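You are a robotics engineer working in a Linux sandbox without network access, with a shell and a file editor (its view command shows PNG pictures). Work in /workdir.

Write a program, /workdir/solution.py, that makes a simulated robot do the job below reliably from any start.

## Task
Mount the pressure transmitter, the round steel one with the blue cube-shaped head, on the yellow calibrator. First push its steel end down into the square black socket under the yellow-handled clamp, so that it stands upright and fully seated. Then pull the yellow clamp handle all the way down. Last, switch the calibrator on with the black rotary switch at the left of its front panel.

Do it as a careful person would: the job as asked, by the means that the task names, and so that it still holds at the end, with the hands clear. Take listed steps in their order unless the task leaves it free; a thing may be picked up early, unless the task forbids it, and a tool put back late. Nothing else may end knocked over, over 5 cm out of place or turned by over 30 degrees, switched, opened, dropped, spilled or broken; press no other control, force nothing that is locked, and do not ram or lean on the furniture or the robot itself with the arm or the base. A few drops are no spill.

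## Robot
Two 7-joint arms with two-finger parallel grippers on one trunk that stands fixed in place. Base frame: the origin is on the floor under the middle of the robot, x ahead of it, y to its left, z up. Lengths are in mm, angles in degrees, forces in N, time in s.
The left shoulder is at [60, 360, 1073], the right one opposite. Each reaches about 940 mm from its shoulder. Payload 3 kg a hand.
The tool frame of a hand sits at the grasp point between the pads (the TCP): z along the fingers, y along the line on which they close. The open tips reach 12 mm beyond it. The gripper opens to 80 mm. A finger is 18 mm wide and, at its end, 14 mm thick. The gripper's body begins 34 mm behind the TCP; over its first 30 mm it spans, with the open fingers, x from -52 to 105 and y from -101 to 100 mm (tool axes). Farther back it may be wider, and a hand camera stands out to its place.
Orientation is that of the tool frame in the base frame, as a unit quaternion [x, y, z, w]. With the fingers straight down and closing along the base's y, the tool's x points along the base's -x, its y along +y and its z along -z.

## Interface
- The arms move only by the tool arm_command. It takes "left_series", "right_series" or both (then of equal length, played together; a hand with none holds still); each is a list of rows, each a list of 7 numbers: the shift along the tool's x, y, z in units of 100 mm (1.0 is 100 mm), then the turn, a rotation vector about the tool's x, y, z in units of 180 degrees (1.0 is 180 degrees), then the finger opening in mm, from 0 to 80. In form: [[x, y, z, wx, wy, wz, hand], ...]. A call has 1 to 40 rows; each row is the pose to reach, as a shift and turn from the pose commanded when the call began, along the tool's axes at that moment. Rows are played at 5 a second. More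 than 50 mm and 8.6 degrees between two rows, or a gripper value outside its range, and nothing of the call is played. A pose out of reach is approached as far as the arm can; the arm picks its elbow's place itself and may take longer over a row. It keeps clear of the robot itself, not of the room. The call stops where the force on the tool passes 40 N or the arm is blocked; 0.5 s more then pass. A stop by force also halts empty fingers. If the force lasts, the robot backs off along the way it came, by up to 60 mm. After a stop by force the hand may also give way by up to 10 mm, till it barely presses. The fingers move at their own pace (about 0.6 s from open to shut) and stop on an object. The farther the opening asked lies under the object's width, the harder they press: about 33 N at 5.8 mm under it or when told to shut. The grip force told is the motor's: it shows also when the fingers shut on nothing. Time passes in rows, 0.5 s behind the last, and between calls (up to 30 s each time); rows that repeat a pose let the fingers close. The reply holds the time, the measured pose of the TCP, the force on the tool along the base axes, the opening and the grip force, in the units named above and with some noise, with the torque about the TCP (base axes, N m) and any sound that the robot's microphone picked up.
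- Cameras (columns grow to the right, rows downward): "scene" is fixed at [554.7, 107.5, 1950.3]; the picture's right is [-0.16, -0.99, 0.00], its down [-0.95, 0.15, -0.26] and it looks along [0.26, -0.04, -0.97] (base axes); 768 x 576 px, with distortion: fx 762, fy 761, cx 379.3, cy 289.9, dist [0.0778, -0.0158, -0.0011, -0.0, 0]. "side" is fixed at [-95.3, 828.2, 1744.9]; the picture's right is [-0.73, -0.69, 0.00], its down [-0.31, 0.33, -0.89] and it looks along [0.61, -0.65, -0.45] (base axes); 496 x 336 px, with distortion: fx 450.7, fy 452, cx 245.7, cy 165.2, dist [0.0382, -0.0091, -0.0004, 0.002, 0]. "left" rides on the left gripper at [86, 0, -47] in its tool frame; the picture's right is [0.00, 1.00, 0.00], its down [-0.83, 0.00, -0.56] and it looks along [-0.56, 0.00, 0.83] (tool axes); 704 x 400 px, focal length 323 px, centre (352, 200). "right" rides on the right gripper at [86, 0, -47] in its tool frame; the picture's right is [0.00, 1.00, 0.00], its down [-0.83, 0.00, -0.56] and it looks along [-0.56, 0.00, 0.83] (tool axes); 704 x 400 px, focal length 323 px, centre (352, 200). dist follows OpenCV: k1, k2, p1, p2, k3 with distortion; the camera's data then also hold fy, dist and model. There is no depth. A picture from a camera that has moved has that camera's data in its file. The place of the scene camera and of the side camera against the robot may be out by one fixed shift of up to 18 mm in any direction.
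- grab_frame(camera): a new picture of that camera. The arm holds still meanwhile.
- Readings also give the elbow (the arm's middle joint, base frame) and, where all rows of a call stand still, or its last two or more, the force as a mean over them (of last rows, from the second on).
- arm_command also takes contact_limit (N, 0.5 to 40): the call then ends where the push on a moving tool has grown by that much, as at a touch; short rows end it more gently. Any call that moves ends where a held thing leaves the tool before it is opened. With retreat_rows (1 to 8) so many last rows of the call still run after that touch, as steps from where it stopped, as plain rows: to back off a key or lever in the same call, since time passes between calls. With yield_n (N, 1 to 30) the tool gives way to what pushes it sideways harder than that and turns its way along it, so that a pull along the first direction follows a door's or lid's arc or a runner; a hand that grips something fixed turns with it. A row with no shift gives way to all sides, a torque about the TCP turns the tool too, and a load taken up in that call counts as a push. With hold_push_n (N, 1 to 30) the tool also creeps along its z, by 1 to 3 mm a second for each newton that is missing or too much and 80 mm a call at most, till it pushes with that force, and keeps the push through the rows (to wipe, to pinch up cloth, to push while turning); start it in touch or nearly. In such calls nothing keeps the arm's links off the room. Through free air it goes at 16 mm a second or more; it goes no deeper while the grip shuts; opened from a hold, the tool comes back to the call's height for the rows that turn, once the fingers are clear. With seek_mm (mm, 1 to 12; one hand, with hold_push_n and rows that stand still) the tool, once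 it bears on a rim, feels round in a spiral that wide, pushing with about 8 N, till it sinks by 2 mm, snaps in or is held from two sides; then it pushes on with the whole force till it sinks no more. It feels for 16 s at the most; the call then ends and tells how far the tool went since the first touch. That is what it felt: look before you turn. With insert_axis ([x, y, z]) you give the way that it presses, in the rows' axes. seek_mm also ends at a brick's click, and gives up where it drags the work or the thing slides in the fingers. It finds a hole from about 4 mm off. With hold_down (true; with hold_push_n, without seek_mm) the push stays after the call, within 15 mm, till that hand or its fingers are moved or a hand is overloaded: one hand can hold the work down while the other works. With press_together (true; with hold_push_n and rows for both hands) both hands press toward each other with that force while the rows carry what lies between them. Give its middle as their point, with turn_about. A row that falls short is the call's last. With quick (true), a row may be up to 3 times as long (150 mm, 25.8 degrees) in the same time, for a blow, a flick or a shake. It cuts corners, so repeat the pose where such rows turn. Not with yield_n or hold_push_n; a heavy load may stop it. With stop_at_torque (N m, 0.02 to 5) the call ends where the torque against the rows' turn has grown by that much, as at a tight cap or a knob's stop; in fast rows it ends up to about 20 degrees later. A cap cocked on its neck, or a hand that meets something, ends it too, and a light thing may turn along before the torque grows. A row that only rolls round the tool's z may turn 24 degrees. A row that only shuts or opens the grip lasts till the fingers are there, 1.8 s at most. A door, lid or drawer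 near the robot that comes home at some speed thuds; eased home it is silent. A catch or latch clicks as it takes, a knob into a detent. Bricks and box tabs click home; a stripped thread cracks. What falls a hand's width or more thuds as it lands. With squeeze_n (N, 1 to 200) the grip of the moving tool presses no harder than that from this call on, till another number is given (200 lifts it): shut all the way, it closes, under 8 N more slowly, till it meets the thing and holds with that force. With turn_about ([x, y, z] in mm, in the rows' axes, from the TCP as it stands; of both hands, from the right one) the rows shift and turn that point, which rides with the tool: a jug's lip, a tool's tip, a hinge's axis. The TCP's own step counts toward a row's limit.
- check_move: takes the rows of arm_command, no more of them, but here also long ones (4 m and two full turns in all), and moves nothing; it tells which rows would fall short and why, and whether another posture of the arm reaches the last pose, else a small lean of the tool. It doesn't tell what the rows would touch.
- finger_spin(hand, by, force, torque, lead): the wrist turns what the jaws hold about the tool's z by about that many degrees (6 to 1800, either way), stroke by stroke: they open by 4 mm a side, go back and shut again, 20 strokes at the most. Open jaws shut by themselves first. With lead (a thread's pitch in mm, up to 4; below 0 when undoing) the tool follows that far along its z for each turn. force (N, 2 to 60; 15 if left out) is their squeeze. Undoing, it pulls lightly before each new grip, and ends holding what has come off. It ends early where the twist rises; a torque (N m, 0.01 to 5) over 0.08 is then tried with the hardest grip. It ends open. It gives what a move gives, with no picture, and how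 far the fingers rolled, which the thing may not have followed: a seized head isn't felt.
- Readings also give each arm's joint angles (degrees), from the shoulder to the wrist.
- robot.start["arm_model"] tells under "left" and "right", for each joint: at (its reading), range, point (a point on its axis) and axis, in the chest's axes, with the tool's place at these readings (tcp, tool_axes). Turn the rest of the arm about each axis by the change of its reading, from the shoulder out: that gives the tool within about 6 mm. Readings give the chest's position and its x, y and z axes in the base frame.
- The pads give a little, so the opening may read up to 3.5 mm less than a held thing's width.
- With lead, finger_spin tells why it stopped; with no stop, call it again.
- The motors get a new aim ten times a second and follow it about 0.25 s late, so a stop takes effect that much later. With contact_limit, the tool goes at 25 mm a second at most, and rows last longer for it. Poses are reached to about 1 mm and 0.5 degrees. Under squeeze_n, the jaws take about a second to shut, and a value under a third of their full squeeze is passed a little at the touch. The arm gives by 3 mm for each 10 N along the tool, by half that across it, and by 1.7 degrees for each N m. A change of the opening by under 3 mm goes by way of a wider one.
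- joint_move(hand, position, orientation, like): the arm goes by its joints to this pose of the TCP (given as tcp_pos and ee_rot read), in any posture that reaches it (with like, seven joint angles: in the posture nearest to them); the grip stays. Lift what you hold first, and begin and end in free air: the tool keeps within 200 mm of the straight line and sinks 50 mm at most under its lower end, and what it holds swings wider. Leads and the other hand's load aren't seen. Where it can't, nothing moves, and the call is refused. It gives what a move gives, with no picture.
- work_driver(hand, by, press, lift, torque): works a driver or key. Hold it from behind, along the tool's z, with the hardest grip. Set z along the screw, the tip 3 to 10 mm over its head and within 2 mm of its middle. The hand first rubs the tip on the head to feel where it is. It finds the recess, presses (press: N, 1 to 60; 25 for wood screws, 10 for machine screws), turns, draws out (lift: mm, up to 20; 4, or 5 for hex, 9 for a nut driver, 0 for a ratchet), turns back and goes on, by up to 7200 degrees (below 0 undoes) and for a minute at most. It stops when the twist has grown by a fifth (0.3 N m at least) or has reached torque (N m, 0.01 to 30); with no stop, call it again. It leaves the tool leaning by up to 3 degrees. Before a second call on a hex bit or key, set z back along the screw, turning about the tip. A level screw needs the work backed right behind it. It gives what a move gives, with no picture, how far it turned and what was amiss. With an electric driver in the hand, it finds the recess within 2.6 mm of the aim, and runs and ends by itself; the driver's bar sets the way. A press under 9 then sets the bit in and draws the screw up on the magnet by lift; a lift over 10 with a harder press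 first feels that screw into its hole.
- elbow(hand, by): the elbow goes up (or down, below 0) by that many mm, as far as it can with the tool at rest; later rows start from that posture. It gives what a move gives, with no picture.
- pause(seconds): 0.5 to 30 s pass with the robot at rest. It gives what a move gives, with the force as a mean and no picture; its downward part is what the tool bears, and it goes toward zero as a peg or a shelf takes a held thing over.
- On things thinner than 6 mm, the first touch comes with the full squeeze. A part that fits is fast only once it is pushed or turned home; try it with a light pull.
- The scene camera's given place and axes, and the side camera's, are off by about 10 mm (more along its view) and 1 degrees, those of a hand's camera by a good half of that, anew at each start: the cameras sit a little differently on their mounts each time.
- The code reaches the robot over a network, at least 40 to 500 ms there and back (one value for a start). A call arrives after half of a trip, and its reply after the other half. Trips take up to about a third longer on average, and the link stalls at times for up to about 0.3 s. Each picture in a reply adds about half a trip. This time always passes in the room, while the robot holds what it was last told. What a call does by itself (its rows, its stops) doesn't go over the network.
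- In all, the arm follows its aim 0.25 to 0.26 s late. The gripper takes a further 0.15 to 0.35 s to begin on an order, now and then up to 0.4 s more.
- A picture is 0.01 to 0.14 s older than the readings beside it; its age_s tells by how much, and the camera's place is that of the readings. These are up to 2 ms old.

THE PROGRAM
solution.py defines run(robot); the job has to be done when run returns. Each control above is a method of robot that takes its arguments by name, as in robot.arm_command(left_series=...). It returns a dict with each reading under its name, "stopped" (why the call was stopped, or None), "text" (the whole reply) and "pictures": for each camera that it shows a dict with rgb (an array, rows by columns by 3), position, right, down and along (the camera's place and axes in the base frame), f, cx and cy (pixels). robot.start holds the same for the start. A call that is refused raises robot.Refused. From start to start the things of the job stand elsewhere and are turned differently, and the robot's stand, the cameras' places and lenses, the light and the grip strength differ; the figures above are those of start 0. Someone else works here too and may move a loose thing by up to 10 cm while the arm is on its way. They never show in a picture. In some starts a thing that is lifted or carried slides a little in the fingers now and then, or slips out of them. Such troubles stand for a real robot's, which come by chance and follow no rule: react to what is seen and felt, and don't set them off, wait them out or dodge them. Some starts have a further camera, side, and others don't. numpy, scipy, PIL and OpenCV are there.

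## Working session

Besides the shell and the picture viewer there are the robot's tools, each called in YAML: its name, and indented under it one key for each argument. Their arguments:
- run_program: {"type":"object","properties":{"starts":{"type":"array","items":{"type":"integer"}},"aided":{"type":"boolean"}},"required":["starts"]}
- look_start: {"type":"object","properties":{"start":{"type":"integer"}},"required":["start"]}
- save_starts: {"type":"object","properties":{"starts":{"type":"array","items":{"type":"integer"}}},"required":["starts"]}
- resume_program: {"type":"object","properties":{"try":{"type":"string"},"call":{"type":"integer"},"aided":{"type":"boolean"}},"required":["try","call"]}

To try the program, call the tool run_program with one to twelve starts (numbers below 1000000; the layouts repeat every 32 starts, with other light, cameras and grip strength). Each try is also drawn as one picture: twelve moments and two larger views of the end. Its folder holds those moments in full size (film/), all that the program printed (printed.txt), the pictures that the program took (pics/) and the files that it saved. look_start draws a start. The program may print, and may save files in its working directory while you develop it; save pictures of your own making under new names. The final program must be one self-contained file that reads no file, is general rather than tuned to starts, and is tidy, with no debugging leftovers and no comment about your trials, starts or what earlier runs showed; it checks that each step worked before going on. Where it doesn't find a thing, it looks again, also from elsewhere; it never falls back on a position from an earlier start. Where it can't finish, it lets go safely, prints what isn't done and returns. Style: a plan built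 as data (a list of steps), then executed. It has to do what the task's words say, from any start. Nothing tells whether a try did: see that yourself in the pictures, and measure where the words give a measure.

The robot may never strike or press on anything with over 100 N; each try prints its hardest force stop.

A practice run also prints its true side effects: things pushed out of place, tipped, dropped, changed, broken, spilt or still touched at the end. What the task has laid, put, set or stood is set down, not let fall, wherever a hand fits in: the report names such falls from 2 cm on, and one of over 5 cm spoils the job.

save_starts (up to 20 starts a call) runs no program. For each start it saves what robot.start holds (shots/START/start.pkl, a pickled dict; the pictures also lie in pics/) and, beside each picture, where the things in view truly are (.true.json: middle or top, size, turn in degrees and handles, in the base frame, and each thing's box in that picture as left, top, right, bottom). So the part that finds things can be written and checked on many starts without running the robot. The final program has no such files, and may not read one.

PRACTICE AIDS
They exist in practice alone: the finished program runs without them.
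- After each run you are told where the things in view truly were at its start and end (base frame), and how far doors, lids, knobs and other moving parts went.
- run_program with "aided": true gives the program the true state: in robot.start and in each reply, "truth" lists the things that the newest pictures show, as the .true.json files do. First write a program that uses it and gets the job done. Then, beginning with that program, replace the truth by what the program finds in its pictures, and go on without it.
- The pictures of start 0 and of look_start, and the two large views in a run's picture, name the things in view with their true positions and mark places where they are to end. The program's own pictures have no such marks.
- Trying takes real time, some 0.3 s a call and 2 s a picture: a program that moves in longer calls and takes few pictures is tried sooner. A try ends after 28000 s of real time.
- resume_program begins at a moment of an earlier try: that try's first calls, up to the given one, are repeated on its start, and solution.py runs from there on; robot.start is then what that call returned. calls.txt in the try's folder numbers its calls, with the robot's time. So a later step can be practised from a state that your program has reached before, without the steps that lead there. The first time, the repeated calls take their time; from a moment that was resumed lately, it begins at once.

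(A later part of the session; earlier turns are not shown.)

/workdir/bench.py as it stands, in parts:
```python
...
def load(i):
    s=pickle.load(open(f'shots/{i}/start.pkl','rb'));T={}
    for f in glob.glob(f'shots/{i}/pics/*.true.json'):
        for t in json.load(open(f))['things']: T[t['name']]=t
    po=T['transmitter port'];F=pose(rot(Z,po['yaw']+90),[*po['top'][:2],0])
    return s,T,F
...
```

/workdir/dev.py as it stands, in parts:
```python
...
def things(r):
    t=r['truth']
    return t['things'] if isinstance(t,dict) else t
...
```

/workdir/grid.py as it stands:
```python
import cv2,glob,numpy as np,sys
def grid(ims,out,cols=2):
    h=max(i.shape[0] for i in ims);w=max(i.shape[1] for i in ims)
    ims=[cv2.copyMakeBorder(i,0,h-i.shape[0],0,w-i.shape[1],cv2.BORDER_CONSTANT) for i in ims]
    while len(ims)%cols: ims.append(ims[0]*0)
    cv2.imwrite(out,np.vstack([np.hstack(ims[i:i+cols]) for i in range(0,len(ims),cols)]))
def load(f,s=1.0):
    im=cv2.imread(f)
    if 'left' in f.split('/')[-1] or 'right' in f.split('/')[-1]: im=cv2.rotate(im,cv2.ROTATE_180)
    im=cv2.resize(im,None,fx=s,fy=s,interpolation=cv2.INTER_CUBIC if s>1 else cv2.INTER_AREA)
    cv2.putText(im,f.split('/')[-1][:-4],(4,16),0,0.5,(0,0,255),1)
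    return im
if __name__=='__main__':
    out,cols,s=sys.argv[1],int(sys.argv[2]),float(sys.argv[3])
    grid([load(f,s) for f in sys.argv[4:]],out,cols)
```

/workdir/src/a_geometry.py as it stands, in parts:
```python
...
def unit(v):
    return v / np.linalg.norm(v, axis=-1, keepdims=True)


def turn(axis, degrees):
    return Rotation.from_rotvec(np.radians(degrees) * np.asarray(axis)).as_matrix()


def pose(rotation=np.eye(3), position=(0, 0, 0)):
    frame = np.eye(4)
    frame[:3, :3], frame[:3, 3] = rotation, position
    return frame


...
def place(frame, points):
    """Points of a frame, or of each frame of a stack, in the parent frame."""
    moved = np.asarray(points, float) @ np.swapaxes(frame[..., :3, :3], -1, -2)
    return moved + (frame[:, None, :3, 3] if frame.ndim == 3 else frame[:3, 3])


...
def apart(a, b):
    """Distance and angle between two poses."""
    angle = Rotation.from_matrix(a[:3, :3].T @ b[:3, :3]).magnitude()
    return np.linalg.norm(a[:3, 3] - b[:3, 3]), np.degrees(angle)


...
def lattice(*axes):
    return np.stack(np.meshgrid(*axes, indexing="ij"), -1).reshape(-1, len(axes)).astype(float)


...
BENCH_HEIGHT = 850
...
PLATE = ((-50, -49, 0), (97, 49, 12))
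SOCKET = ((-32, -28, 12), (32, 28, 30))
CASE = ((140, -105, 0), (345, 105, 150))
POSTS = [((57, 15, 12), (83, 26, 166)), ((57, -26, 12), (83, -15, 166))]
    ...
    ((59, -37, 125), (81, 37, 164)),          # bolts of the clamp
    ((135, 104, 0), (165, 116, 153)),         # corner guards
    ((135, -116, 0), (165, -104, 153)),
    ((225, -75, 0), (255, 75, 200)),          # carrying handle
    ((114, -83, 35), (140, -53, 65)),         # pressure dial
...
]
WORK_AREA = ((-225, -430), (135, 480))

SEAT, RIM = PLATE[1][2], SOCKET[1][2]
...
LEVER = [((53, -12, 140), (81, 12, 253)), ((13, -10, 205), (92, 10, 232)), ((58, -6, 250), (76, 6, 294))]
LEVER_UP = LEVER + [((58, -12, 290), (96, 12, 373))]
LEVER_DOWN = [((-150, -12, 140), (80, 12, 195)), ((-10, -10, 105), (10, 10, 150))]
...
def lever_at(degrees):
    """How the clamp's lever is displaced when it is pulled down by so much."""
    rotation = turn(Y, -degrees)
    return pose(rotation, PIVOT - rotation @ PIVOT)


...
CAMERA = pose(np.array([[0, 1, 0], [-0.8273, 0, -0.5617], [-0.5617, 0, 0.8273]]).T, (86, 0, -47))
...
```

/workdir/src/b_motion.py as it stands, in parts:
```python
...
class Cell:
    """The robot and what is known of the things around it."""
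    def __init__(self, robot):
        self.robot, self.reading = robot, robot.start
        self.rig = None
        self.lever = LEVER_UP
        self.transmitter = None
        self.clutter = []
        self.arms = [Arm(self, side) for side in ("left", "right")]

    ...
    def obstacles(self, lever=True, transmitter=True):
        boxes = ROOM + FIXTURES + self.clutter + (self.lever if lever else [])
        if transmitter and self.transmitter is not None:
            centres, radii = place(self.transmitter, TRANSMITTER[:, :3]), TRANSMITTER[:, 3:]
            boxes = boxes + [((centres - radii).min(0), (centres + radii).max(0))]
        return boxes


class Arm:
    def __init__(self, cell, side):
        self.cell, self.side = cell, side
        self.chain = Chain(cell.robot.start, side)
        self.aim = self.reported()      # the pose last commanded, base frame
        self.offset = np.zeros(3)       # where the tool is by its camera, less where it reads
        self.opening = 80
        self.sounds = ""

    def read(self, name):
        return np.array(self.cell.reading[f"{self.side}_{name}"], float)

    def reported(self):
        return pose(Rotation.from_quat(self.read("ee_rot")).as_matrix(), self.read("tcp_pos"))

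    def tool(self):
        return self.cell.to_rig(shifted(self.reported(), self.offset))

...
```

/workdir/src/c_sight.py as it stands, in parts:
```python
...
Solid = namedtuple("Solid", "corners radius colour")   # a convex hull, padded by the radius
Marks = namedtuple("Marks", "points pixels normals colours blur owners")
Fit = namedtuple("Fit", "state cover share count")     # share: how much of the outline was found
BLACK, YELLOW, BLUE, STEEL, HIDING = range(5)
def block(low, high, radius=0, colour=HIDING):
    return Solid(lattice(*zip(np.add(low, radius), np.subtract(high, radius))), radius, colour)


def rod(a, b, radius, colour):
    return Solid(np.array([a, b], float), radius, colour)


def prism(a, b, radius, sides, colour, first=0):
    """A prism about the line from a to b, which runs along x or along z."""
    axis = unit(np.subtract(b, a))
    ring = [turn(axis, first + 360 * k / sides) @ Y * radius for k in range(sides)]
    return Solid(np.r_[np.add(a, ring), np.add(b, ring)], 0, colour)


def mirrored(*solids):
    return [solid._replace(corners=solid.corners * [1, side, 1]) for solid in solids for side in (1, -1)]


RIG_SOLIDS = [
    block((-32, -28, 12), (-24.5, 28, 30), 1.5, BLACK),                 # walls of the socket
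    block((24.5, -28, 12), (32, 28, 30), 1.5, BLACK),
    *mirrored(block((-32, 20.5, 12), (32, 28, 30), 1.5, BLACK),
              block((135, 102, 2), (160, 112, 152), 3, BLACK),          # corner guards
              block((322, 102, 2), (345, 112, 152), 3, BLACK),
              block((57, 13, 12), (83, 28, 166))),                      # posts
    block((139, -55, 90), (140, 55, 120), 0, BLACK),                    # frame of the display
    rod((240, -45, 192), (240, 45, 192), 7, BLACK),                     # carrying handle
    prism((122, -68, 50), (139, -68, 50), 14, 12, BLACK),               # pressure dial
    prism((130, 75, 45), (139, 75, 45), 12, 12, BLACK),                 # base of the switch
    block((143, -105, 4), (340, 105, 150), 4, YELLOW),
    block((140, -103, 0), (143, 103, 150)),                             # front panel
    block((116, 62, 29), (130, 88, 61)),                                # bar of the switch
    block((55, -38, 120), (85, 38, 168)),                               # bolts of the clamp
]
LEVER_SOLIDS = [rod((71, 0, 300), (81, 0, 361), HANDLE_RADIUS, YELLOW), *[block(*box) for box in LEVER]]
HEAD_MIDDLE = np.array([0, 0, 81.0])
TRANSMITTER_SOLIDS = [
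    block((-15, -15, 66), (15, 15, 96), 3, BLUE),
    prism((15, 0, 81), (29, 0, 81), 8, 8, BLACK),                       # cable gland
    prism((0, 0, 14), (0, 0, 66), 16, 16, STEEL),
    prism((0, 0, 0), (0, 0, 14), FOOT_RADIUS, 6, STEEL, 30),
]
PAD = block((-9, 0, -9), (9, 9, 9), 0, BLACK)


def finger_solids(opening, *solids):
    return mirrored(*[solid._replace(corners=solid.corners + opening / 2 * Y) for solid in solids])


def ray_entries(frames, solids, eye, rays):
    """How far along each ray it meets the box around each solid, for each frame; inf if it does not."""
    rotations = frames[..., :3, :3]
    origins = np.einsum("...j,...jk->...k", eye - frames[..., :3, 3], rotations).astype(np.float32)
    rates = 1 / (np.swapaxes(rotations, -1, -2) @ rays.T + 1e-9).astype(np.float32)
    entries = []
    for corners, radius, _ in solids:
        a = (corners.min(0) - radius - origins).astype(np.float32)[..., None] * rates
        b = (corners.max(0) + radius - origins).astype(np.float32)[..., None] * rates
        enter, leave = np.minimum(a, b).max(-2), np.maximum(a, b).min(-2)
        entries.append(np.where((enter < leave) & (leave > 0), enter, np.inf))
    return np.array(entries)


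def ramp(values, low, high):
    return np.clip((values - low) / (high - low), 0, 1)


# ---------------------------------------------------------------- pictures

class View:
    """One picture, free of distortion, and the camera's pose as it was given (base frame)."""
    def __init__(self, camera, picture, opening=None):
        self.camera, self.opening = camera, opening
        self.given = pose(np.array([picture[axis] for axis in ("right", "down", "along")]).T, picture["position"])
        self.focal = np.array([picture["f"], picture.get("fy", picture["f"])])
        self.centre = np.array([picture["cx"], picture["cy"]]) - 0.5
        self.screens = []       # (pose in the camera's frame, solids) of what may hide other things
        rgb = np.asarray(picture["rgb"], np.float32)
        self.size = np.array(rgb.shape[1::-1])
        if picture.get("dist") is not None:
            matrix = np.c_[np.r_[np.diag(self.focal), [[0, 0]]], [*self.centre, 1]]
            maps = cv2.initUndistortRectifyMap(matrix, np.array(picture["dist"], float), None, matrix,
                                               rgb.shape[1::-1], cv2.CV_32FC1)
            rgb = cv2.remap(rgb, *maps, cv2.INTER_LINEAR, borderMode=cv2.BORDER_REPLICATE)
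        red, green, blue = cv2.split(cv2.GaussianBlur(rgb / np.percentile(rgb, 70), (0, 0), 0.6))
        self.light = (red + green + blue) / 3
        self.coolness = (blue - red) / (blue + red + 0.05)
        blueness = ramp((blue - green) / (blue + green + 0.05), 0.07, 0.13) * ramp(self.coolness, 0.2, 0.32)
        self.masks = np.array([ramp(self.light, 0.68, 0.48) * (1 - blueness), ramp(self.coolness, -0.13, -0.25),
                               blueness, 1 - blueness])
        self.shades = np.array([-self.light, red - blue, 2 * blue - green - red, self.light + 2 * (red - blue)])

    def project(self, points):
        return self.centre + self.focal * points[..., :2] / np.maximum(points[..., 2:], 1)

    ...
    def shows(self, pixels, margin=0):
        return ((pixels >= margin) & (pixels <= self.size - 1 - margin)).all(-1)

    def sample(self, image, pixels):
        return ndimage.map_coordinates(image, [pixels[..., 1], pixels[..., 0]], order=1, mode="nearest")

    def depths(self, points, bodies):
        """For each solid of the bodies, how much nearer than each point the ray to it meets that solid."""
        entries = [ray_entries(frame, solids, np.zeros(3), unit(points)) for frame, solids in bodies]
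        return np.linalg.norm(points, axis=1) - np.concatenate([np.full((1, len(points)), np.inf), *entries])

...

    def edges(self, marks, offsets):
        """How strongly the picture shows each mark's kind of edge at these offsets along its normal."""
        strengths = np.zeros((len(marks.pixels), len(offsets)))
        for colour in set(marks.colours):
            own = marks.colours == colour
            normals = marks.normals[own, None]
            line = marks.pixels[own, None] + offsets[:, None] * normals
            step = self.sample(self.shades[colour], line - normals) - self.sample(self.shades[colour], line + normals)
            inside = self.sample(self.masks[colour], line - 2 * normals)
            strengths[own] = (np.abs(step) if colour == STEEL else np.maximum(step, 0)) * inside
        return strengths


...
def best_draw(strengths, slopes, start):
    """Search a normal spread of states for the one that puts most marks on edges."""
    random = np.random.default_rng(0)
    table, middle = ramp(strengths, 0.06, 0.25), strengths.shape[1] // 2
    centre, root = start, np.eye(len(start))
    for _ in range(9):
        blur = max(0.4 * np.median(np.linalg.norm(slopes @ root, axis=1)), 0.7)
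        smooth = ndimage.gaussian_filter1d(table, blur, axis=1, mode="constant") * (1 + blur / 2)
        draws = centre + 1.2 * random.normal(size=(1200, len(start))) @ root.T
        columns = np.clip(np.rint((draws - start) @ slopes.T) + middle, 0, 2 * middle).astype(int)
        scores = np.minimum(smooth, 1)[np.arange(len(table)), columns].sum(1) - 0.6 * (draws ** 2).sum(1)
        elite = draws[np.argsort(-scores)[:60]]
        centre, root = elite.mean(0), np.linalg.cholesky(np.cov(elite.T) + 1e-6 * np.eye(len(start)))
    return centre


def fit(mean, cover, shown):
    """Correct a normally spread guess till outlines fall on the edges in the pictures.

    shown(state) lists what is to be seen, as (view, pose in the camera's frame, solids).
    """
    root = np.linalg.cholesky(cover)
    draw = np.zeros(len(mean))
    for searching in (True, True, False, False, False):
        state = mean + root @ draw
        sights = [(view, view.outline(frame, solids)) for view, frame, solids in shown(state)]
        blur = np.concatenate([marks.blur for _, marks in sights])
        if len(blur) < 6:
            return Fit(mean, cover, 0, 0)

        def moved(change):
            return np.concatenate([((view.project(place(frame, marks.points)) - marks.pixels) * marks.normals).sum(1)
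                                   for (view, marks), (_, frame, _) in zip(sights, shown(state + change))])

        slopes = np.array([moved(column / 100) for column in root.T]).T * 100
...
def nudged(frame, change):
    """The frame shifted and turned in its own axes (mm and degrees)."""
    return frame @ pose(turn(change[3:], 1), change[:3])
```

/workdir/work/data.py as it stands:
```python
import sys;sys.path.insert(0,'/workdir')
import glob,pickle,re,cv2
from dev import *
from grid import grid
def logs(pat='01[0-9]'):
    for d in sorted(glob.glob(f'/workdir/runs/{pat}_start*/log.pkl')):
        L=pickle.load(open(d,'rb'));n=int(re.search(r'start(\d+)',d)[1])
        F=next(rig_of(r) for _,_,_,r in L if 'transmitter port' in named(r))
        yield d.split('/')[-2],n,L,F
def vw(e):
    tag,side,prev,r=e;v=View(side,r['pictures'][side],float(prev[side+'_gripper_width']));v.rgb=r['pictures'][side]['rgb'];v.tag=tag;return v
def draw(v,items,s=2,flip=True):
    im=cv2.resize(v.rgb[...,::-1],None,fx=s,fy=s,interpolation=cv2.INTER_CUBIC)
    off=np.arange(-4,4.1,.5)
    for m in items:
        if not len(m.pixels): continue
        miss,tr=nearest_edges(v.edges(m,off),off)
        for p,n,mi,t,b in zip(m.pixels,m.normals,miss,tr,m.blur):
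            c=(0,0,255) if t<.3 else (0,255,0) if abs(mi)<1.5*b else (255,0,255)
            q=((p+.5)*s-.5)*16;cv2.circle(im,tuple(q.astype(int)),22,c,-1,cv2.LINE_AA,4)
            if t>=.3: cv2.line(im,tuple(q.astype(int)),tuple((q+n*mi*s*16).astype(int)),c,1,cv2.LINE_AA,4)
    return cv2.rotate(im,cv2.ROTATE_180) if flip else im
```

View /workdir/work/a.png

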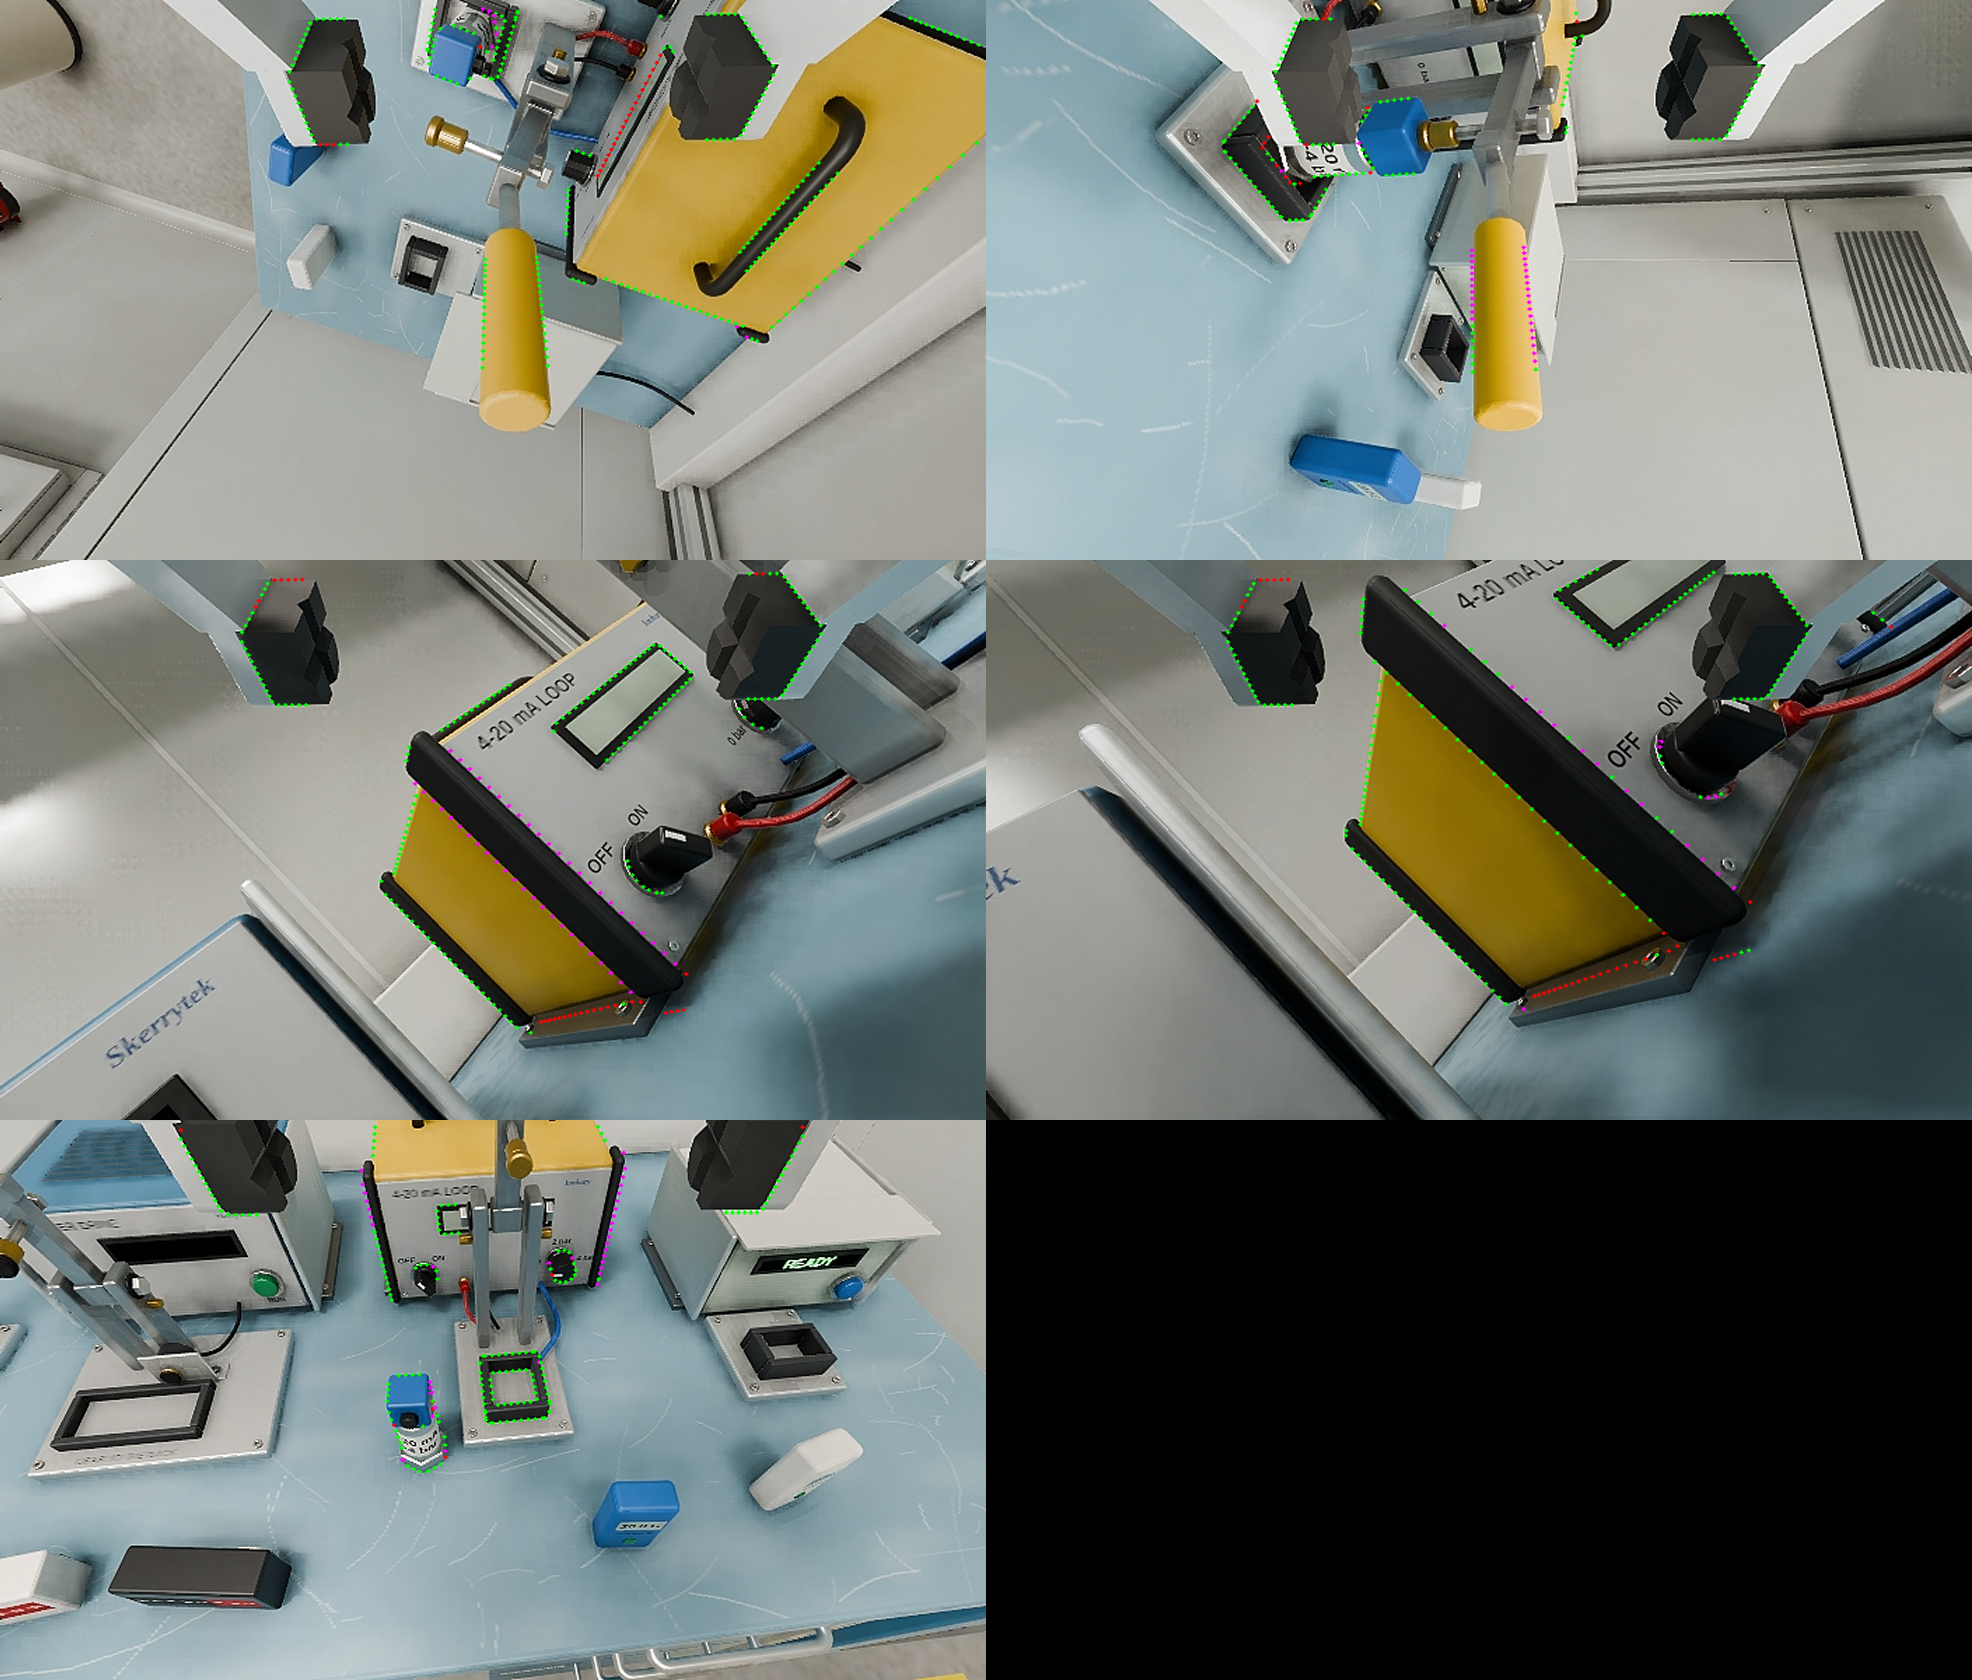

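```bash
cd /workdir; python3 - <<'E'
import re
s=open('src/c_sight.py').read()
a=s.index('RIG_SOLIDS = [');b=s.index('def ray_entries')
s=s[:a]+'''RIG_SOLIDS = [
    block((-32.1, -28.3, 12.9), (-25, 28.3, 32), 1.1, BLACK),            # walls of the socket
    block((25, -28.3, 12.9), (32.1, 28.3, 32), 1.1, BLACK),
    *mirrored(block((-32.1, 21, 12.9), (32.1, 28.3, 32), 1.1, BLACK),
              block((136.3, 105.4, 1.6), (164, 115, 155.4), 4.5, BLACK),  # corner guards
              block((296, 105.4, 1.6), (322, 115, 155.4), 4.5, BLACK),
              block((57, 13, 12), (83, 28, 166))),                       # posts
    block((138.4, -54.9, 91.9), (139.4, 54.9, 121.4), 0, BLACK),         # frame of the display
    rod((230.4, -45, 185.8), (230.4, 45, 185.8), 5.5, BLACK),            # carrying handle
    prism((117, -68, 50.7), (139, -68, 50.7), 12.5, 12, BLACK),          # pressure dial
    prism((134, 75, 45), (139, 75, 45), 12.8, 12, BLACK),                # base of the switch
    block((143, -108.8, 11), (319, 108.8, 150.3), 4, YELLOW),            # case
    block((140, -105, 0), (143, 105, 150)),                              # front panel
    block((116, 62, 29), (130, 88, 61)),                                 # bar of the switch
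    block((55, -38, 120), (85, 38, 168)),                                # bolts of the clamp
]
LEVER_SOLIDS = [rod((70.7, 0, 300), (80, 0, 360), 10.2, YELLOW), *[block(*box) for box in LEVER]]
FINGER_SOLIDS = [block((-9.5, 2, -4.6), (9.6, 9.1, 9.6), 0, BLACK), block((-9.5, -0.5, -4.6), (9.6, 2, 9.6)),
                 block((-9, 9.5, -5), (9, 14.5, 9.6)), block((-10.5, 9.5, -40), (10.5, 24, -5))]
HEAD_MIDDLE = np.array([0, 0, 81.0])
TRANSMITTER_SOLIDS = [
    block((-14.9, -14.9, 66), (14.9, 14.9, 96.3), 3.5, BLUE),
    prism((15, 0, 81), (21, 0, 81), 7, 8, HIDING),                       # cable gland
    prism((0, 0, 15.5), (0, 0, 64), 17.5, 16, STEEL),
    prism((0, 0, 0.4), (0, 0, 15.5), 21.1, 6, STEEL, 30),
]


def finger_solids(opening):
    return mirrored(*[solid._replace(corners=solid.corners + opening / 2 * Y) for solid in FINGER_SOLIDS])


'''+s[b:]
s=s.replace('''        self.screens = []       # (pose in the camera's frame, solids) of what may hide other things
''','')
s=s.replace('Marks = namedtuple("Marks", "points pixels normals colours blur owners")','Body = namedtuple("Body", "frame solids")              # solids and their pose in a camera\'s frame\nMarks = namedtuple("Marks", "points pixels normals colours blur")')
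a=s.index('    def depths(');b=s.index('    def edges(')
s=s[:a]+'''    def spot(self, frames, points, image):
        """For each frame, the mean of an image over those of its points that are in the picture."""
        pixels = self.project(place(frames, points))
        shown = self.shows(pixels)
        return (self.sample(image, pixels) * shown).sum(-1) / np.maximum(shown.sum(-1), len(points) / 2)

    def outline(self, body, others):
        """Marks along those parts of a body's outline that nothing hides."""
        found = [np.zeros((0, 7))]
        for owner, (corners, radius, colour) in enumerate(body.solids):
            corners = place(body.frame, corners)
            if colour == HIDING or corners[:, 2].min() < 15:
                continue
            hull = corners[cv2.convexHull(np.float32(self.project(corners)), returnPoints=False)[:, 0]]
            ends = np.roll(hull, -1, 0)
            counts = np.minimum(np.linalg.norm(self.project(hull) - self.project(ends), axis=1) / 5 + 0.4, 25)
            for a, b, outward, count in zip(hull, ends, unit(np.cross(ends, hull) + 1e-9), counts.astype(int)):
                points = a + (np.arange(count)[:, None] + 0.7) / (count + 0.4) * (b - a) + radius * outward
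                found.append(np.hstack([points, np.tile([*outward, owner], (count, 1))]))
        points, outward, owners = np.split(np.concatenate(found), [3, 6], axis=1)
        colours = np.array([solid.colour for solid in body.solids])
        own = colours[owners[:, 0].astype(int)]
        beside = points + outward * (0.3 + 1.5 * points[:, 2:] / self.focal[0])
        entries = ray_entries(body, unit(beside))
        covered = (entries < np.linalg.norm(beside, axis=1) - 3) | (np.isfinite(entries) & (colours[:, None] == own))
        covered &= np.arange(len(colours))[:, None] != owners.T
        pixels = self.project(points)
        good = self.shows(pixels, 4) & ~covered.any(0) & ~hidden(beside, others)
        return Marks(place(np.linalg.inv(body.frame), points[good]), pixels[good],
                     unit(outward[good, :2] / self.focal), own[good],
                     np.hypot(0.6, 0.4 * self.focal[0] / points[good, 2]))

'''+s[b:]
a=s.index('def ray_entries');b=s.index('def ramp')
s=s[:a]+'''def ray_entries(body, rays):
    """How far each ray of the camera goes to the box around each solid, or inf; also for stacked frames."""
    back = np.swapaxes(body.frame[..., :3, :3], -1, -2)
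    eye = -(back @ body.frame[..., :3, 3:])
    rates = 1 / (back @ rays.T + 1e-9).astype(np.float32)
    entries = []
    for corners, radius, _ in body.solids:
        a = (corners.min(0)[:, None] - radius - eye).astype(np.float32) * rates
        b = (corners.max(0)[:, None] + radius - eye).astype(np.float32) * rates
        enter, leave = np.minimum(a, b).max(-2), np.maximum(a, b).min(-2)
        entries.append(np.where((enter < leave) & (leave > 0), enter, np.inf))
    return np.array(entries)


def first_hits(rays, bodies):
    return np.min([ray_entries(body, rays).min(0) for body in bodies], 0)


def hidden(points, bodies):
    """Which points of the camera's frame lie behind one of the bodies."""
    return first_hits(unit(points), bodies) < np.linalg.norm(points, axis=1) - 3


'''+s[b:]
s=s.replace('''    centre, root = start, np.eye(len(start))
''','''    axes = np.linalg.svd(slopes, full_matrices=False)[2][:9]
    centre, root = axes @ start, np.eye(len(axes))
    origin, slopes = slopes @ start, slopes @ axes.T
''').replace('size=(1200, len(start))','size=(1200, len(axes))').replace('np.rint((draws - start) @ slopes.T)','np.rint(draws @ slopes.T - origin)').replace('1e-6 * np.eye(len(start)))\n    return centre','1e-6 * np.eye(len(axes)))\n    return centre @ axes')
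s=s.replace("(view, pose in the camera's frame, solids).","(view, body, the other bodies).")
s=s.replace("[(view, view.outline(frame, solids)) for view, frame, solids in shown(state)]","[(view, view.outline(body, others)) for view, body, others in shown(state)]")
s=s.replace('''            return np.concatenate([((view.project(place(frame, marks.points)) - marks.pixels) * marks.normals).sum(1)
                                   for (view, marks), (_, frame, _) in zip(sights, shown(state + change))])
''','''            return np.concatenate([(view.project(place(body.frame, marks.points)) - marks.pixels) * marks.normals
                                   for (view, marks), (_, body, _) in zip(sights, shown(state + change))]).sum(1)
''')
s=s.replace('''        self.camera, self.opening = camera, opening
''','''        self.camera = camera
        self.fingers = None if opening is None else finger_solids(opening)
''')
open('src/c_sight.py','w').write(s)
g=open('src/a_geometry.py').read()
g=g.replace('SOCKET = ((-32, -28, 12), (32, 28, 30))','SOCKET = ((-32, -28, 12), (32, 28, 32))').replace('CASE = ((140, -105, 0), (345, 105, 150))','CASE = ((140, -109, 0), (325, 109, 150))').replace('((135, 104, 0), (165, 116, 153)), ','((135, 104, 0), (165, 116, 156)), ').replace('((135, -116, 0), (165, -104, 153))','((135, -116, 0), (165, -104, 156))').replace('((225, -75, 0), (255, 75, 200))','((222, -75, 0), (240, 75, 194))')
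open('src/a_geometry.py','w').write(g)
E
git mv 2>/dev/null; mv src/d_job.py src/e_job.py
cat > src/d_eyes.py <<'E'


# ---------------------------------------------------------------- finding things

CAMERAS = ("left", "right", "scene", "side")
RIG_DOUBT, HAND_CAMERA_DOUBT, FIXED_CAMERA_DOUBT = (20, 20, 2, 0.02, 0.02, 3), (5, 0.4), (13, 0.7)
CASE_TOP = np.array([230.0, 0, 150])
RIG_PATTERN = [     # points, what they look like, weight
    (lattice((160, 195, 270, 305), (-90, -45, 0, 45, 90), (150,)), YELLOW, 1.0),
    (np.r_[lattice((110, 350), (-80, 0, 80), (150,)), lattice((170, 290), (-140, 140), (150,))], YELLOW, -0.5),
    (np.r_[lattice((-28, 28), (-15, 15), (32,)), lattice((-15, 15), (-24, 24), (32,))], BLACK, 1.5),
    (lattice((-42, 0, 45), (-40, 40), (12,)), BLACK, -0.7),
    (np.r_[lattice((-70,), (-30, 30), (0,)), lattice((-30, 20), (-75, 75), (0,))], BLACK, -0.7),
]
HEAD_HEIGHTS = {"upright": (81, 81 + SEAT), "lying": (16,)}
STANDING_DOUBT, LYING_DOUBT = (5, 5, 0.5, 0.2, 0.2, 8), (5, 5, 3, 4, 4, 8)
LOOSE_DOUBT = (4, 4, 4, 4, 4, 5)
LIKELY = 0.4


def blobs(mask, least):
    """Centre pixels and areas of a mask's patches, the largest first."""
    cleaned = cv2.morphologyEx(np.uint8(mask > 0.5), cv2.MORPH_OPEN, np.ones((3, 3)))
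    _, _, stats, centres = cv2.connectedComponentsWithStats(cleaned)
    areas = stats[:, cv2.CC_STAT_AREA]
    return [(centres[k], areas[k]) for k in 1 + np.argsort(-areas[1:]) if areas[k] >= least]


def at_height(view, camera, pixel, height):
    """Where a pixel's ray from this camera pose meets a level, and how far off that is."""
    ray = camera[:3, :3] @ view.rays(pixel[None])[0]
    distance = (height - camera[2, 3]) / (ray[2] or 1e-9)
    return camera[:3, 3] + distance * ray, distance


def rig_guesses(view):
    """Rough poses of the rig in the base frame, from its yellow case and black socket."""
    smooth = [cv2.GaussianBlur(mask, (0, 0), 2) for mask in view.masks]
    turned = np.array([pose(turn(Z, yaw)) @ pose(position=-CASE_TOP) for yaw in range(0, 360, 4)])
    shifts = lattice(range(-100, 101, 10), range(-100, 101, 10), (0,))
    guesses = []
    for pixel, _ in blobs(view.masks[YELLOW], 300)[:3]:
        top, distance = at_height(view, view.given, pixel, BENCH_HEIGHT + CASE_TOP[2])
        if 0 < distance < 2500:
            frames = np.repeat(turned, len(shifts), 0)
            frames[:, :3, 3] += top + np.tile(shifts, (len(turned), 1))
            seen = np.linalg.inv(view.given) @ frames
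            scores = sum(weight * view.spot(seen, points, smooth[colour]) for points, colour, weight in RIG_PATTERN)
            for _ in range(3):
                best = np.argmax(scores)
                guesses.append((scores[best], frames[best]))
                scores[np.linalg.norm(frames[:, :3, 3] - frames[best, :3, 3], axis=1) < 35] = -9
    return [frame for score, frame in sorted(guesses, key=lambda guess: -guess[0])[:4] if score > 0.4]


def resting_poses(middle, manner):
    """The ways in which the transmitter can rest with the middle of its head at this point."""
    bases = [np.eye(3)] if manner == "upright" else [turn(Y, 93) @ turn(Z, roll) for roll in (90, 180, 270)]
    return np.array([pose(turn(Z, yaw) @ base, middle) @ pose(position=-HEAD_MIDDLE)
                     for base in bases for yaw in range(0, 360, 15)])


class Eyes:
    """Keeps the estimates of the rig's pose and of each camera's mounting error, and finds things."""

    def __init__(self, cell):
        self.cell = cell
        self.anchor = self.state = self.cover = None

    # -- pictures

    def view(self, camera, reply):
        opening = self.cell.reading.get(f"{camera}_gripper_width")
        return View(camera, reply["pictures"][camera], opening)

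    def grab(self, camera):
        return self.view(camera, self.cell.robot.grab_frame(camera=camera))

    def look(self, arm):
        """A new picture from a hand, which also corrects the estimates."""
        view = self.grab(arm.side)
        arm.offset = (view.given @ np.linalg.inv(CAMERA))[:3, 3] - arm.reported()[:3, 3]
        if arm.load is not None:
            self.cell.transmitter = arm.tool() @ arm.load
        self.register(view)
        return view

    def overviews(self):
        """New pictures from the fixed cameras that have been matched to the rig."""
        views = [self.grab(camera) for camera in CAMERAS[2:3] if camera in self.cell.robot.start["pictures"]]
        return [view for view in views if self.register(view)]

    def bodies(self, view, state=None, transmitter=True):
        """The rig, then the fingers if it is a hand's picture, then the other known things."""
        state = self.state if state is None else state
        error = state[6:].reshape(-1, 6)[CAMERAS.index(view.camera)]
        correction = np.linalg.inv(nudged(np.eye(4), error))
        rig = correction @ np.linalg.inv(view.given) @ nudged(self.anchor, state[:6])
        bodies = [Body(rig, RIG_SOLIDS)]
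        if view.fingers:
            bodies.append(Body(correction @ np.linalg.inv(CAMERA), view.fingers))
        bodies.append(Body(rig @ lever_at(self.cell.lever_angle), LEVER_SOLIDS))
        if transmitter and self.cell.transmitter is not None:
            bodies.append(Body(rig @ self.cell.transmitter, TRANSMITTER_SOLIDS))
        return bodies

    # -- the rig

    def match(self, view):
        def shown(state):
            bodies = self.bodies(view, state)
            return [(view, body, bodies[:k] + bodies[k + 1:]) for k, body in enumerate(bodies[:1 + bool(view.fingers)])]

        return fit(self.state, self.cover, shown)

    def adopt(self, found):
        self.state, self.cover = found.state, found.cover
        self.cell.rig = nudged(self.anchor, self.state[:6])

    def register(self, view):
        """Correct the estimates by the rig's and the fingers' outlines; False if they were not found."""
        found = self.match(view)
        if found.share > 0.55:
            self.adopt(found)
        return found.share > 0.55

    def find_rig(self, view):
        """Start the estimates afresh from this picture; False if it does not show the calibrator."""
        doubt = np.r_[RIG_DOUBT, np.repeat([HAND_CAMERA_DOUBT] * 2 + [FIXED_CAMERA_DOUBT] * 2, 3)]
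        self.state, self.cover = np.zeros(len(doubt)), np.diag(doubt ** 2)
        tried = []
        for self.anchor in rig_guesses(view):
            found = self.match(view)
            if found.share > 0.55 and found.count > (150 if view.fingers else 50):
                tried.append((found.share * found.count, self.anchor, found))
        if tried:
            _, self.anchor, found = max(tried, key=lambda entry: entry[0])
            self.adopt(found)
        return bool(tried)

    def bench_mask(self, view):
        """Where the picture shows the bare bench."""
        bodies = self.bodies(view)
        points = place(bodies[0].frame, lattice(range(-210, 100, 20), range(-400, 460, 20), (0,)))
        pixels = view.project(points)
        pixels = pixels[view.shows(pixels) & ~hidden(points, bodies)]
        if len(pixels) < 20:
            return np.zeros_like(view.light)
        coolness = np.clip(np.percentile(view.sample(view.coolness, pixels), 60), 0.06, 0.22)
        light = np.median(view.sample(view.light, pixels))
        return np.float32((view.coolness > coolness - 0.065) & (view.light > 0.35 * light) & (view.masks[BLUE] < 0.5))

    # -- the transmitter

    def likeness(self, views, frames):
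        """How well poses that share the place of the head explain the pictures' colours; 1 is perfect."""
        total, weight = np.zeros(len(frames)), 0.6
        disc = lattice(range(-90, 91, 3), range(-90, 91, 3))
        disc = disc[np.hypot(*disc.T) < 91]
        for view in views:
            bodies = self.bodies(view, transmitter=False)
            seen = bodies[0].frame @ frames
            middle = place(seen[0], HEAD_MIDDLE)
            across = unit(np.cross(middle, Y))
            points = middle + disc @ [across, np.cross(across, unit(middle))]
            pixels, rays = view.project(points), unit(points)
            limit = np.where(view.shows(pixels), first_hits(rays, bodies), 0)
            entries = ray_entries(Body(seen, TRANSMITTER_SOLIDS[:3]), rays)
            part = np.where(entries.min(0) < limit, entries.argmin(0), 3)
            blue, black, bench = (view.sample(mask, pixels) for mask in (view.masks[BLUE], view.masks[BLACK], view.bench))
            around = (np.hypot(*disc.T) < 36) & (limit > np.linalg.norm(middle))
            evidence = np.array([2 * blue - 1, 3 * black - 1.5, 0.25 - 0.5 * bench - 1.5 * blue, -blue * around])
            total += evidence[part, np.arange(len(disc))].sum(1) / 150
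            weight += around[np.hypot(*disc.T) < 20].mean()
        return total / max(weight - 0.6, 0.6)

    def refine(self, views, guess, doubt):
        """Fit the transmitter's outline; doubt is in the rig's axes, about the middle of the head."""
        about = pose(position=place(guess, HEAD_MIDDLE))
        scenes = [(view, self.bodies(view, transmitter=False)) for view in views]

        def frame(state):
            return nudged(about, state) @ np.linalg.inv(about) @ guess

        def shown(state):
            return [(view, Body(bodies[0].frame @ frame(state), TRANSMITTER_SOLIDS), bodies) for view, bodies in scenes]

        found = fit(np.zeros(6), np.diag(np.square(doubt, dtype=float)), shown)
        return frame(found.state), found.share

    def search(self, views):
        """The transmitter's pose, wherever on the bench it stands or lies, or None."""
        for view in views:
            view.bench = self.bench_mask(view)
        guesses = []
        for view in views:
            camera = np.linalg.inv(self.bodies(view)[0].frame)
            for (pixel, area), (manner, heights) in itertools.product(blobs(view.masks[BLUE], 30), HEAD_HEIGHTS.items()):
                for height in heights:
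                    middle, distance = at_height(view, camera, pixel, height)
                    size = area * (distance / view.focal[0]) ** 2 * view.rays(pixel[None])[0, 2] ** 3
                    inside = np.all((middle[:2] > WORK_AREA[0]) & (middle[:2] < WORK_AREA[1]))
                    if distance > 0 and inside and 300 < size < 2600:
                        frames = resting_poses(middle, manner)
                        scores = self.likeness(views, frames)
                        guesses.append((scores.max(), frames[scores.argmax()], manner))
        found = []
        for _, guess, manner in sorted(guesses, key=lambda entry: -entry[0])[:3]:
            frame, share = self.refine(views, guess, STANDING_DOUBT if manner == "upright" else LYING_DOUBT)
            found.append((self.likeness(views, frame[None])[0], share, frame))
        self.last = found
        likeness, _, frame = max(found, key=lambda entry: entry[0] + entry[1], default=(0, 0, None))
        return frame if likeness > LIKELY else None
E
python3 - <<'E'
s=open('/workdir/src/b_motion.py').read()
s=s.replace("        self.lever = LEVER_UP\n","        self.lever_angle = 0\n").replace("(self.lever if lever else [])","((LEVER_DOWN if self.lever_angle else LEVER_UP) if lever else [])").replace("        self.opening = 80\n","        self.opening = 80\n        self.load = None                # the transmitter's pose in the tool frame while it is held\n")
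open('/workdir/src/b_motion.py','w').write(s)
s=open('/workdir/src/a_geometry.py').read()
s=s.replace("WORK_AREA = ((-225, -430), (135, 480))","WORK_AREA = ((-235, -440), (200, 520))")
open('/workdir/src/a_geometry.py','w').write(s)
E
cat > work/t3.py <<'E'
from data import *
import time,bench
class R: pass
for n in range(32):
    s,T,F=bench.load(n);F[2,3]=850;r=R();r.start=s;c=Cell(r);e=Eyes(c);out=[]
    for cam in sys.argv[1:]:
        t0=time.time();v=e.view(cam,s);c.transmitter=None
        g=rig_guesses(v);ok=e.find_rig(v)
        if not ok: out.append(f'{cam} NO ({len(g)})');continue
        d=np.linalg.inv(F)@c.rig;m=e.match(v);t1=time.time()
        t=e.search([v]);tt=T['pressure transmitter'];tr=np.linalg.inv(F)@pose(turn(Z,tt['yaw']-90),np.array(tt['centre'])-48*Z)
        out.append(f"{cam} rig {d[:3,3]} {np.degrees(d[1,0]):.1f} sh {m.share:.2f}/{m.count} | "+('item NONE' if t is None else f"item {t[:3,3]-tr[:3,3]} {apart(t,tr)[1]:.0f}")+' '+' '.join(f'{a:.2f}/{b:.2f}' for a,b,_ in e.last)+f' {t1-t0:.1f}s {time.time()-t1:.1f}s')
    print(n,*out)
E
python3 work/t3.py scene
```

```text
0 scene rig [-10.3  12.5  -0.2] 1.1 sh 0.88/229 | item [ 2.  -1.2 -0. ] 1 0.86/0.45 0.61/0.70 0.55/0.74 1.3s 0.1s
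1 scene rig [-5.9 -0.4 -0.1] -0.8 sh 0.86/88 | item NONE 0.20/0.60 0.21/0.57 0.12/0.33 1.1s 0.1s
2 scene rig [-1.5 -0.6 -0.1] -0.2 sh 0.84/239 | item [ 1.4  0.7 -0. ] 1 0.74/0.50 0.71/1.00 0.70/1.00 1.6s 0.2s
3 scene rig [-6.6  2.4 -0.3] -1.2 sh 0.83/212 | item [-81.2 -21.7  20.7] 93 1.13/0.33 0.51/0.58 0.47/0.58 1.3s 0.1s
4 scene rig [-5.3 -1.8 -0.4] 0.2 sh 0.86/216 | item [ 0.4  0.6 -0. ] 0 0.98/0.31 0.72/0.68 0.58/0.68 1.9s 0.1s
5 scene rig [10.9  4.4 -0.4] 0.3 sh 0.88/170 | item [ 0.2 -0.3 -0. ] 180 0.86/0.35 0.67/0.75 0.65/0.71 0.8s 0.1s
6 scene rig [ 10.3 -10.   -0.3] 0.2 sh 0.88/230 | item [ 0.1  0.3 -0. ] 0 0.69/0.65 0.66/0.62 0.43/0.39 1.4s 0.1s
7 scene rig [-3.5 -1.3 -0.3] -0.1 sh 0.89/211 | item [-0.   0.3 -0. ] 93 0.69/0.59 0.67/0.52 0.52/0.44 1.4s 0.1s
8 scene rig [-7.5 29.3 -0.5] -0.2 sh 0.87/228 | item [ 1.3 -0.6 -0. ] 90 0.63/0.41 0.67/0.75 0.66/0.67 1.3s 0.1s
9 scene rig [14.3  3.9  0. ] -0.2 sh 0.86/168 | item [-0.3  0.8 -0. ] 6 0.59/0.76 0.59/0.71 0.61/0.25 1.8s 0.2s
10 scene rig [ 1.2 20.8 -0.4] -0.2 sh 0.89/231 | item [ 0.8 -1.7 -0. ] 1 0.69/1.00 0.62/0.84 0.26/0.24 1.4s 0.2s
11 scene rig [-16.5  -4.7  -0.5] 1.2 sh 0.88/221 | item [ 0.6 -0.6 -0. ] 180 0.68/0.92 0.66/0.92 0.66/0.39 1.7s 0.1s
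12 scene rig [ 7.6  4.2 -0.3] 1.1 sh 0.82/181 | item [ 0.8 -0.6 -0. ] 2 0.60/0.69 0.60/0.69 0.38/0.46 1.3s 0.1s
13 scene rig [ 3.3  8.4 -0.5] 0.7 sh 0.85/226 | item [ 0.5  0.1 -0. ] 1 0.82/0.65 0.81/0.65 0.59/0.39 1.7s 0.2s
14 scene rig [-3.8 -1.  -0.2] -0.3 sh 0.87/239 | item [ 0.4 -0.5 -0. ] 180 0.65/0.35 0.68/0.47 0.46/0.47 1.8s 0.2s
15 scene rig [ 4.2 10.  -0. ] 0.5 sh 0.89/227 | item [ 0.7 -1.8 -0. ] 4 0.73/0.57 0.56/0.57 0.54/0.21 1.4s 0.1s
16 scene rig [  1.3 -11.2  -0.3] 0.1 sh 0.85/213 | item [ 0.4 -1.2 -0. ] 4 0.65/0.75 0.62/0.72 0.63/0.44 1.3s 0.2s
17 scene rig [-10.4  -3.9  -0.3] -0.7 sh 0.86/190 | item [ 1.3 -0.2 -0. ] 178 0.87/0.47 0.58/0.78 0.56/0.78 1.7s 0.1s
18 scene rig [ 8.8  8.  -0.3] 0.7 sh 0.90/203 | item [-86.2   7.3  19.7] 179 1.00/0.24 0.42/0.61 0.36/0.65 1.7s 0.1s
19 scene rig [-6.7  7.2  0. ] 0.3 sh 0.88/244 | item [-3.1  3.1 12. ] 4 0.88/0.73 0.86/0.77 0.49/0.29 1.2s 0.1s
20 scene rig [ 7.5 -9.2 -0.4] 0.7 sh 0.78/110 | item [-1.  0. 12.] 83 0.47/0.73 0.46/0.77 0.47/0.27 1.1s 0.1s
21 scene rig [ 0.9 -2.8 -0.4] 0.2 sh 0.73/198 | item [ 0.7  0.9 -0. ] 4 0.86/0.63 0.85/0.57 0.62/0.44 1.1s 0.1s
22 scene rig [-0.3  1.5 -0.4] 0.8 sh 0.82/211 | item [ 83.9 -16.3  20.8] 93 0.70/0.46 0.15/0.66 0.10/0.66 1.8s 0.2s
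23 scene rig [-12.1   9.8  -0.3] 0.0 sh 0.84/208 | item [ 0.7  0.7 -0. ] 89 0.69/0.87 0.69/0.80 0.59/0.29 1.8s 0.2s
24 scene rig [-11.8  21.5  -0.3] 0.1 sh 0.86/202 | item [ 0.4 -1.2 -0. ] 92 0.96/0.27 0.79/0.75 0.76/0.76 1.4s 0.1s
25 scene rig [-2.5 -8.6 -0.4] 1.1 sh 0.94/165 | item NONE 0.17/0.65 0.20/0.25 0.17/0.23 1.3s 0.1s
26 scene rig [12.2 -6.1 -0.2] 0.7 sh 0.88/234 | item [16.9 92.7 19.8] 177 1.02/0.35 0.70/0.47 0.48/0.47 1.7s 0.1s
27 scene rig [-0.7 -2.5 -0.4] -0.3 sh 0.89/217 | item [ 46.1 -98.9  19.7] 120 1.04/0.48 0.77/0.50 0.72/0.44 1.3s 0.1s
28 scene rig [ 6.3 25.3 -0.2] 0.5 sh 0.74/145 | item [-1.  -3.5  0. ] 3 0.57/0.54 0.52/0.54 0.33/0.31 1.6s 0.1s
29 scene rig [ 0.1 -3.9 -0.1] 0.0 sh 0.86/231 | item [-2.9  3.6 12. ] 2 0.60/0.63 0.77/0.68 0.51/0.25 1.2s 0.1s
30 scene rig [-7.7 10.6 -0.4] -0.6 sh 0.86/191 | item [-0.5 -1.5 -0. ] 1 1.06/0.27 0.72/0.67 0.68/0.62 1.3s 0.1s
31 scene rig [-1.7 -5.6 -0.4] -0.2 sh 0.92/194 | item [ 0.2 -0.4 -0. ] 1 0.78/0.67 0.77/0.64 0.81/0.42 1.3s 0.2s
```

```bash
cd /workdir; cat > work/t4.py <<'E'
from data import *
import time,bench
class R: pass
ims=[]
for n in map(int,sys.argv[1:]):
    s,T,F=bench.load(n);F[2,3]=850;r=R();r.start=s;c=Cell(r);e=Eyes(c);v=e.view('scene',s);e.find_rig(v);b=e.bench_mask(v)
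    tt=T['pressure transmitter'];p=v.project(place(e.bodies(v)[0].frame@np.linalg.inv(F),np.array(tt['centre'])+[0,0,20])).astype(int)
    cr=lambda im:cv2.resize(cv2.getRectSubPix(np.uint8(im),(60,60),tuple(map(float,p))),None,fx=4,fy=4,interpolation=cv2.INTER_NEAREST)
    ims+=[cr(s['pictures']['scene']['rgb'][...,::-1]),cr(255*np.dstack([v.masks[BLUE],b*.4,v.masks[BLACK]]))]
grid(ims,'/workdir/work/a.png',8)
E
python3 work/t4.py 1 25 20 28 9 12 3 8 14 22 5 30
```

```text
(no output)
```

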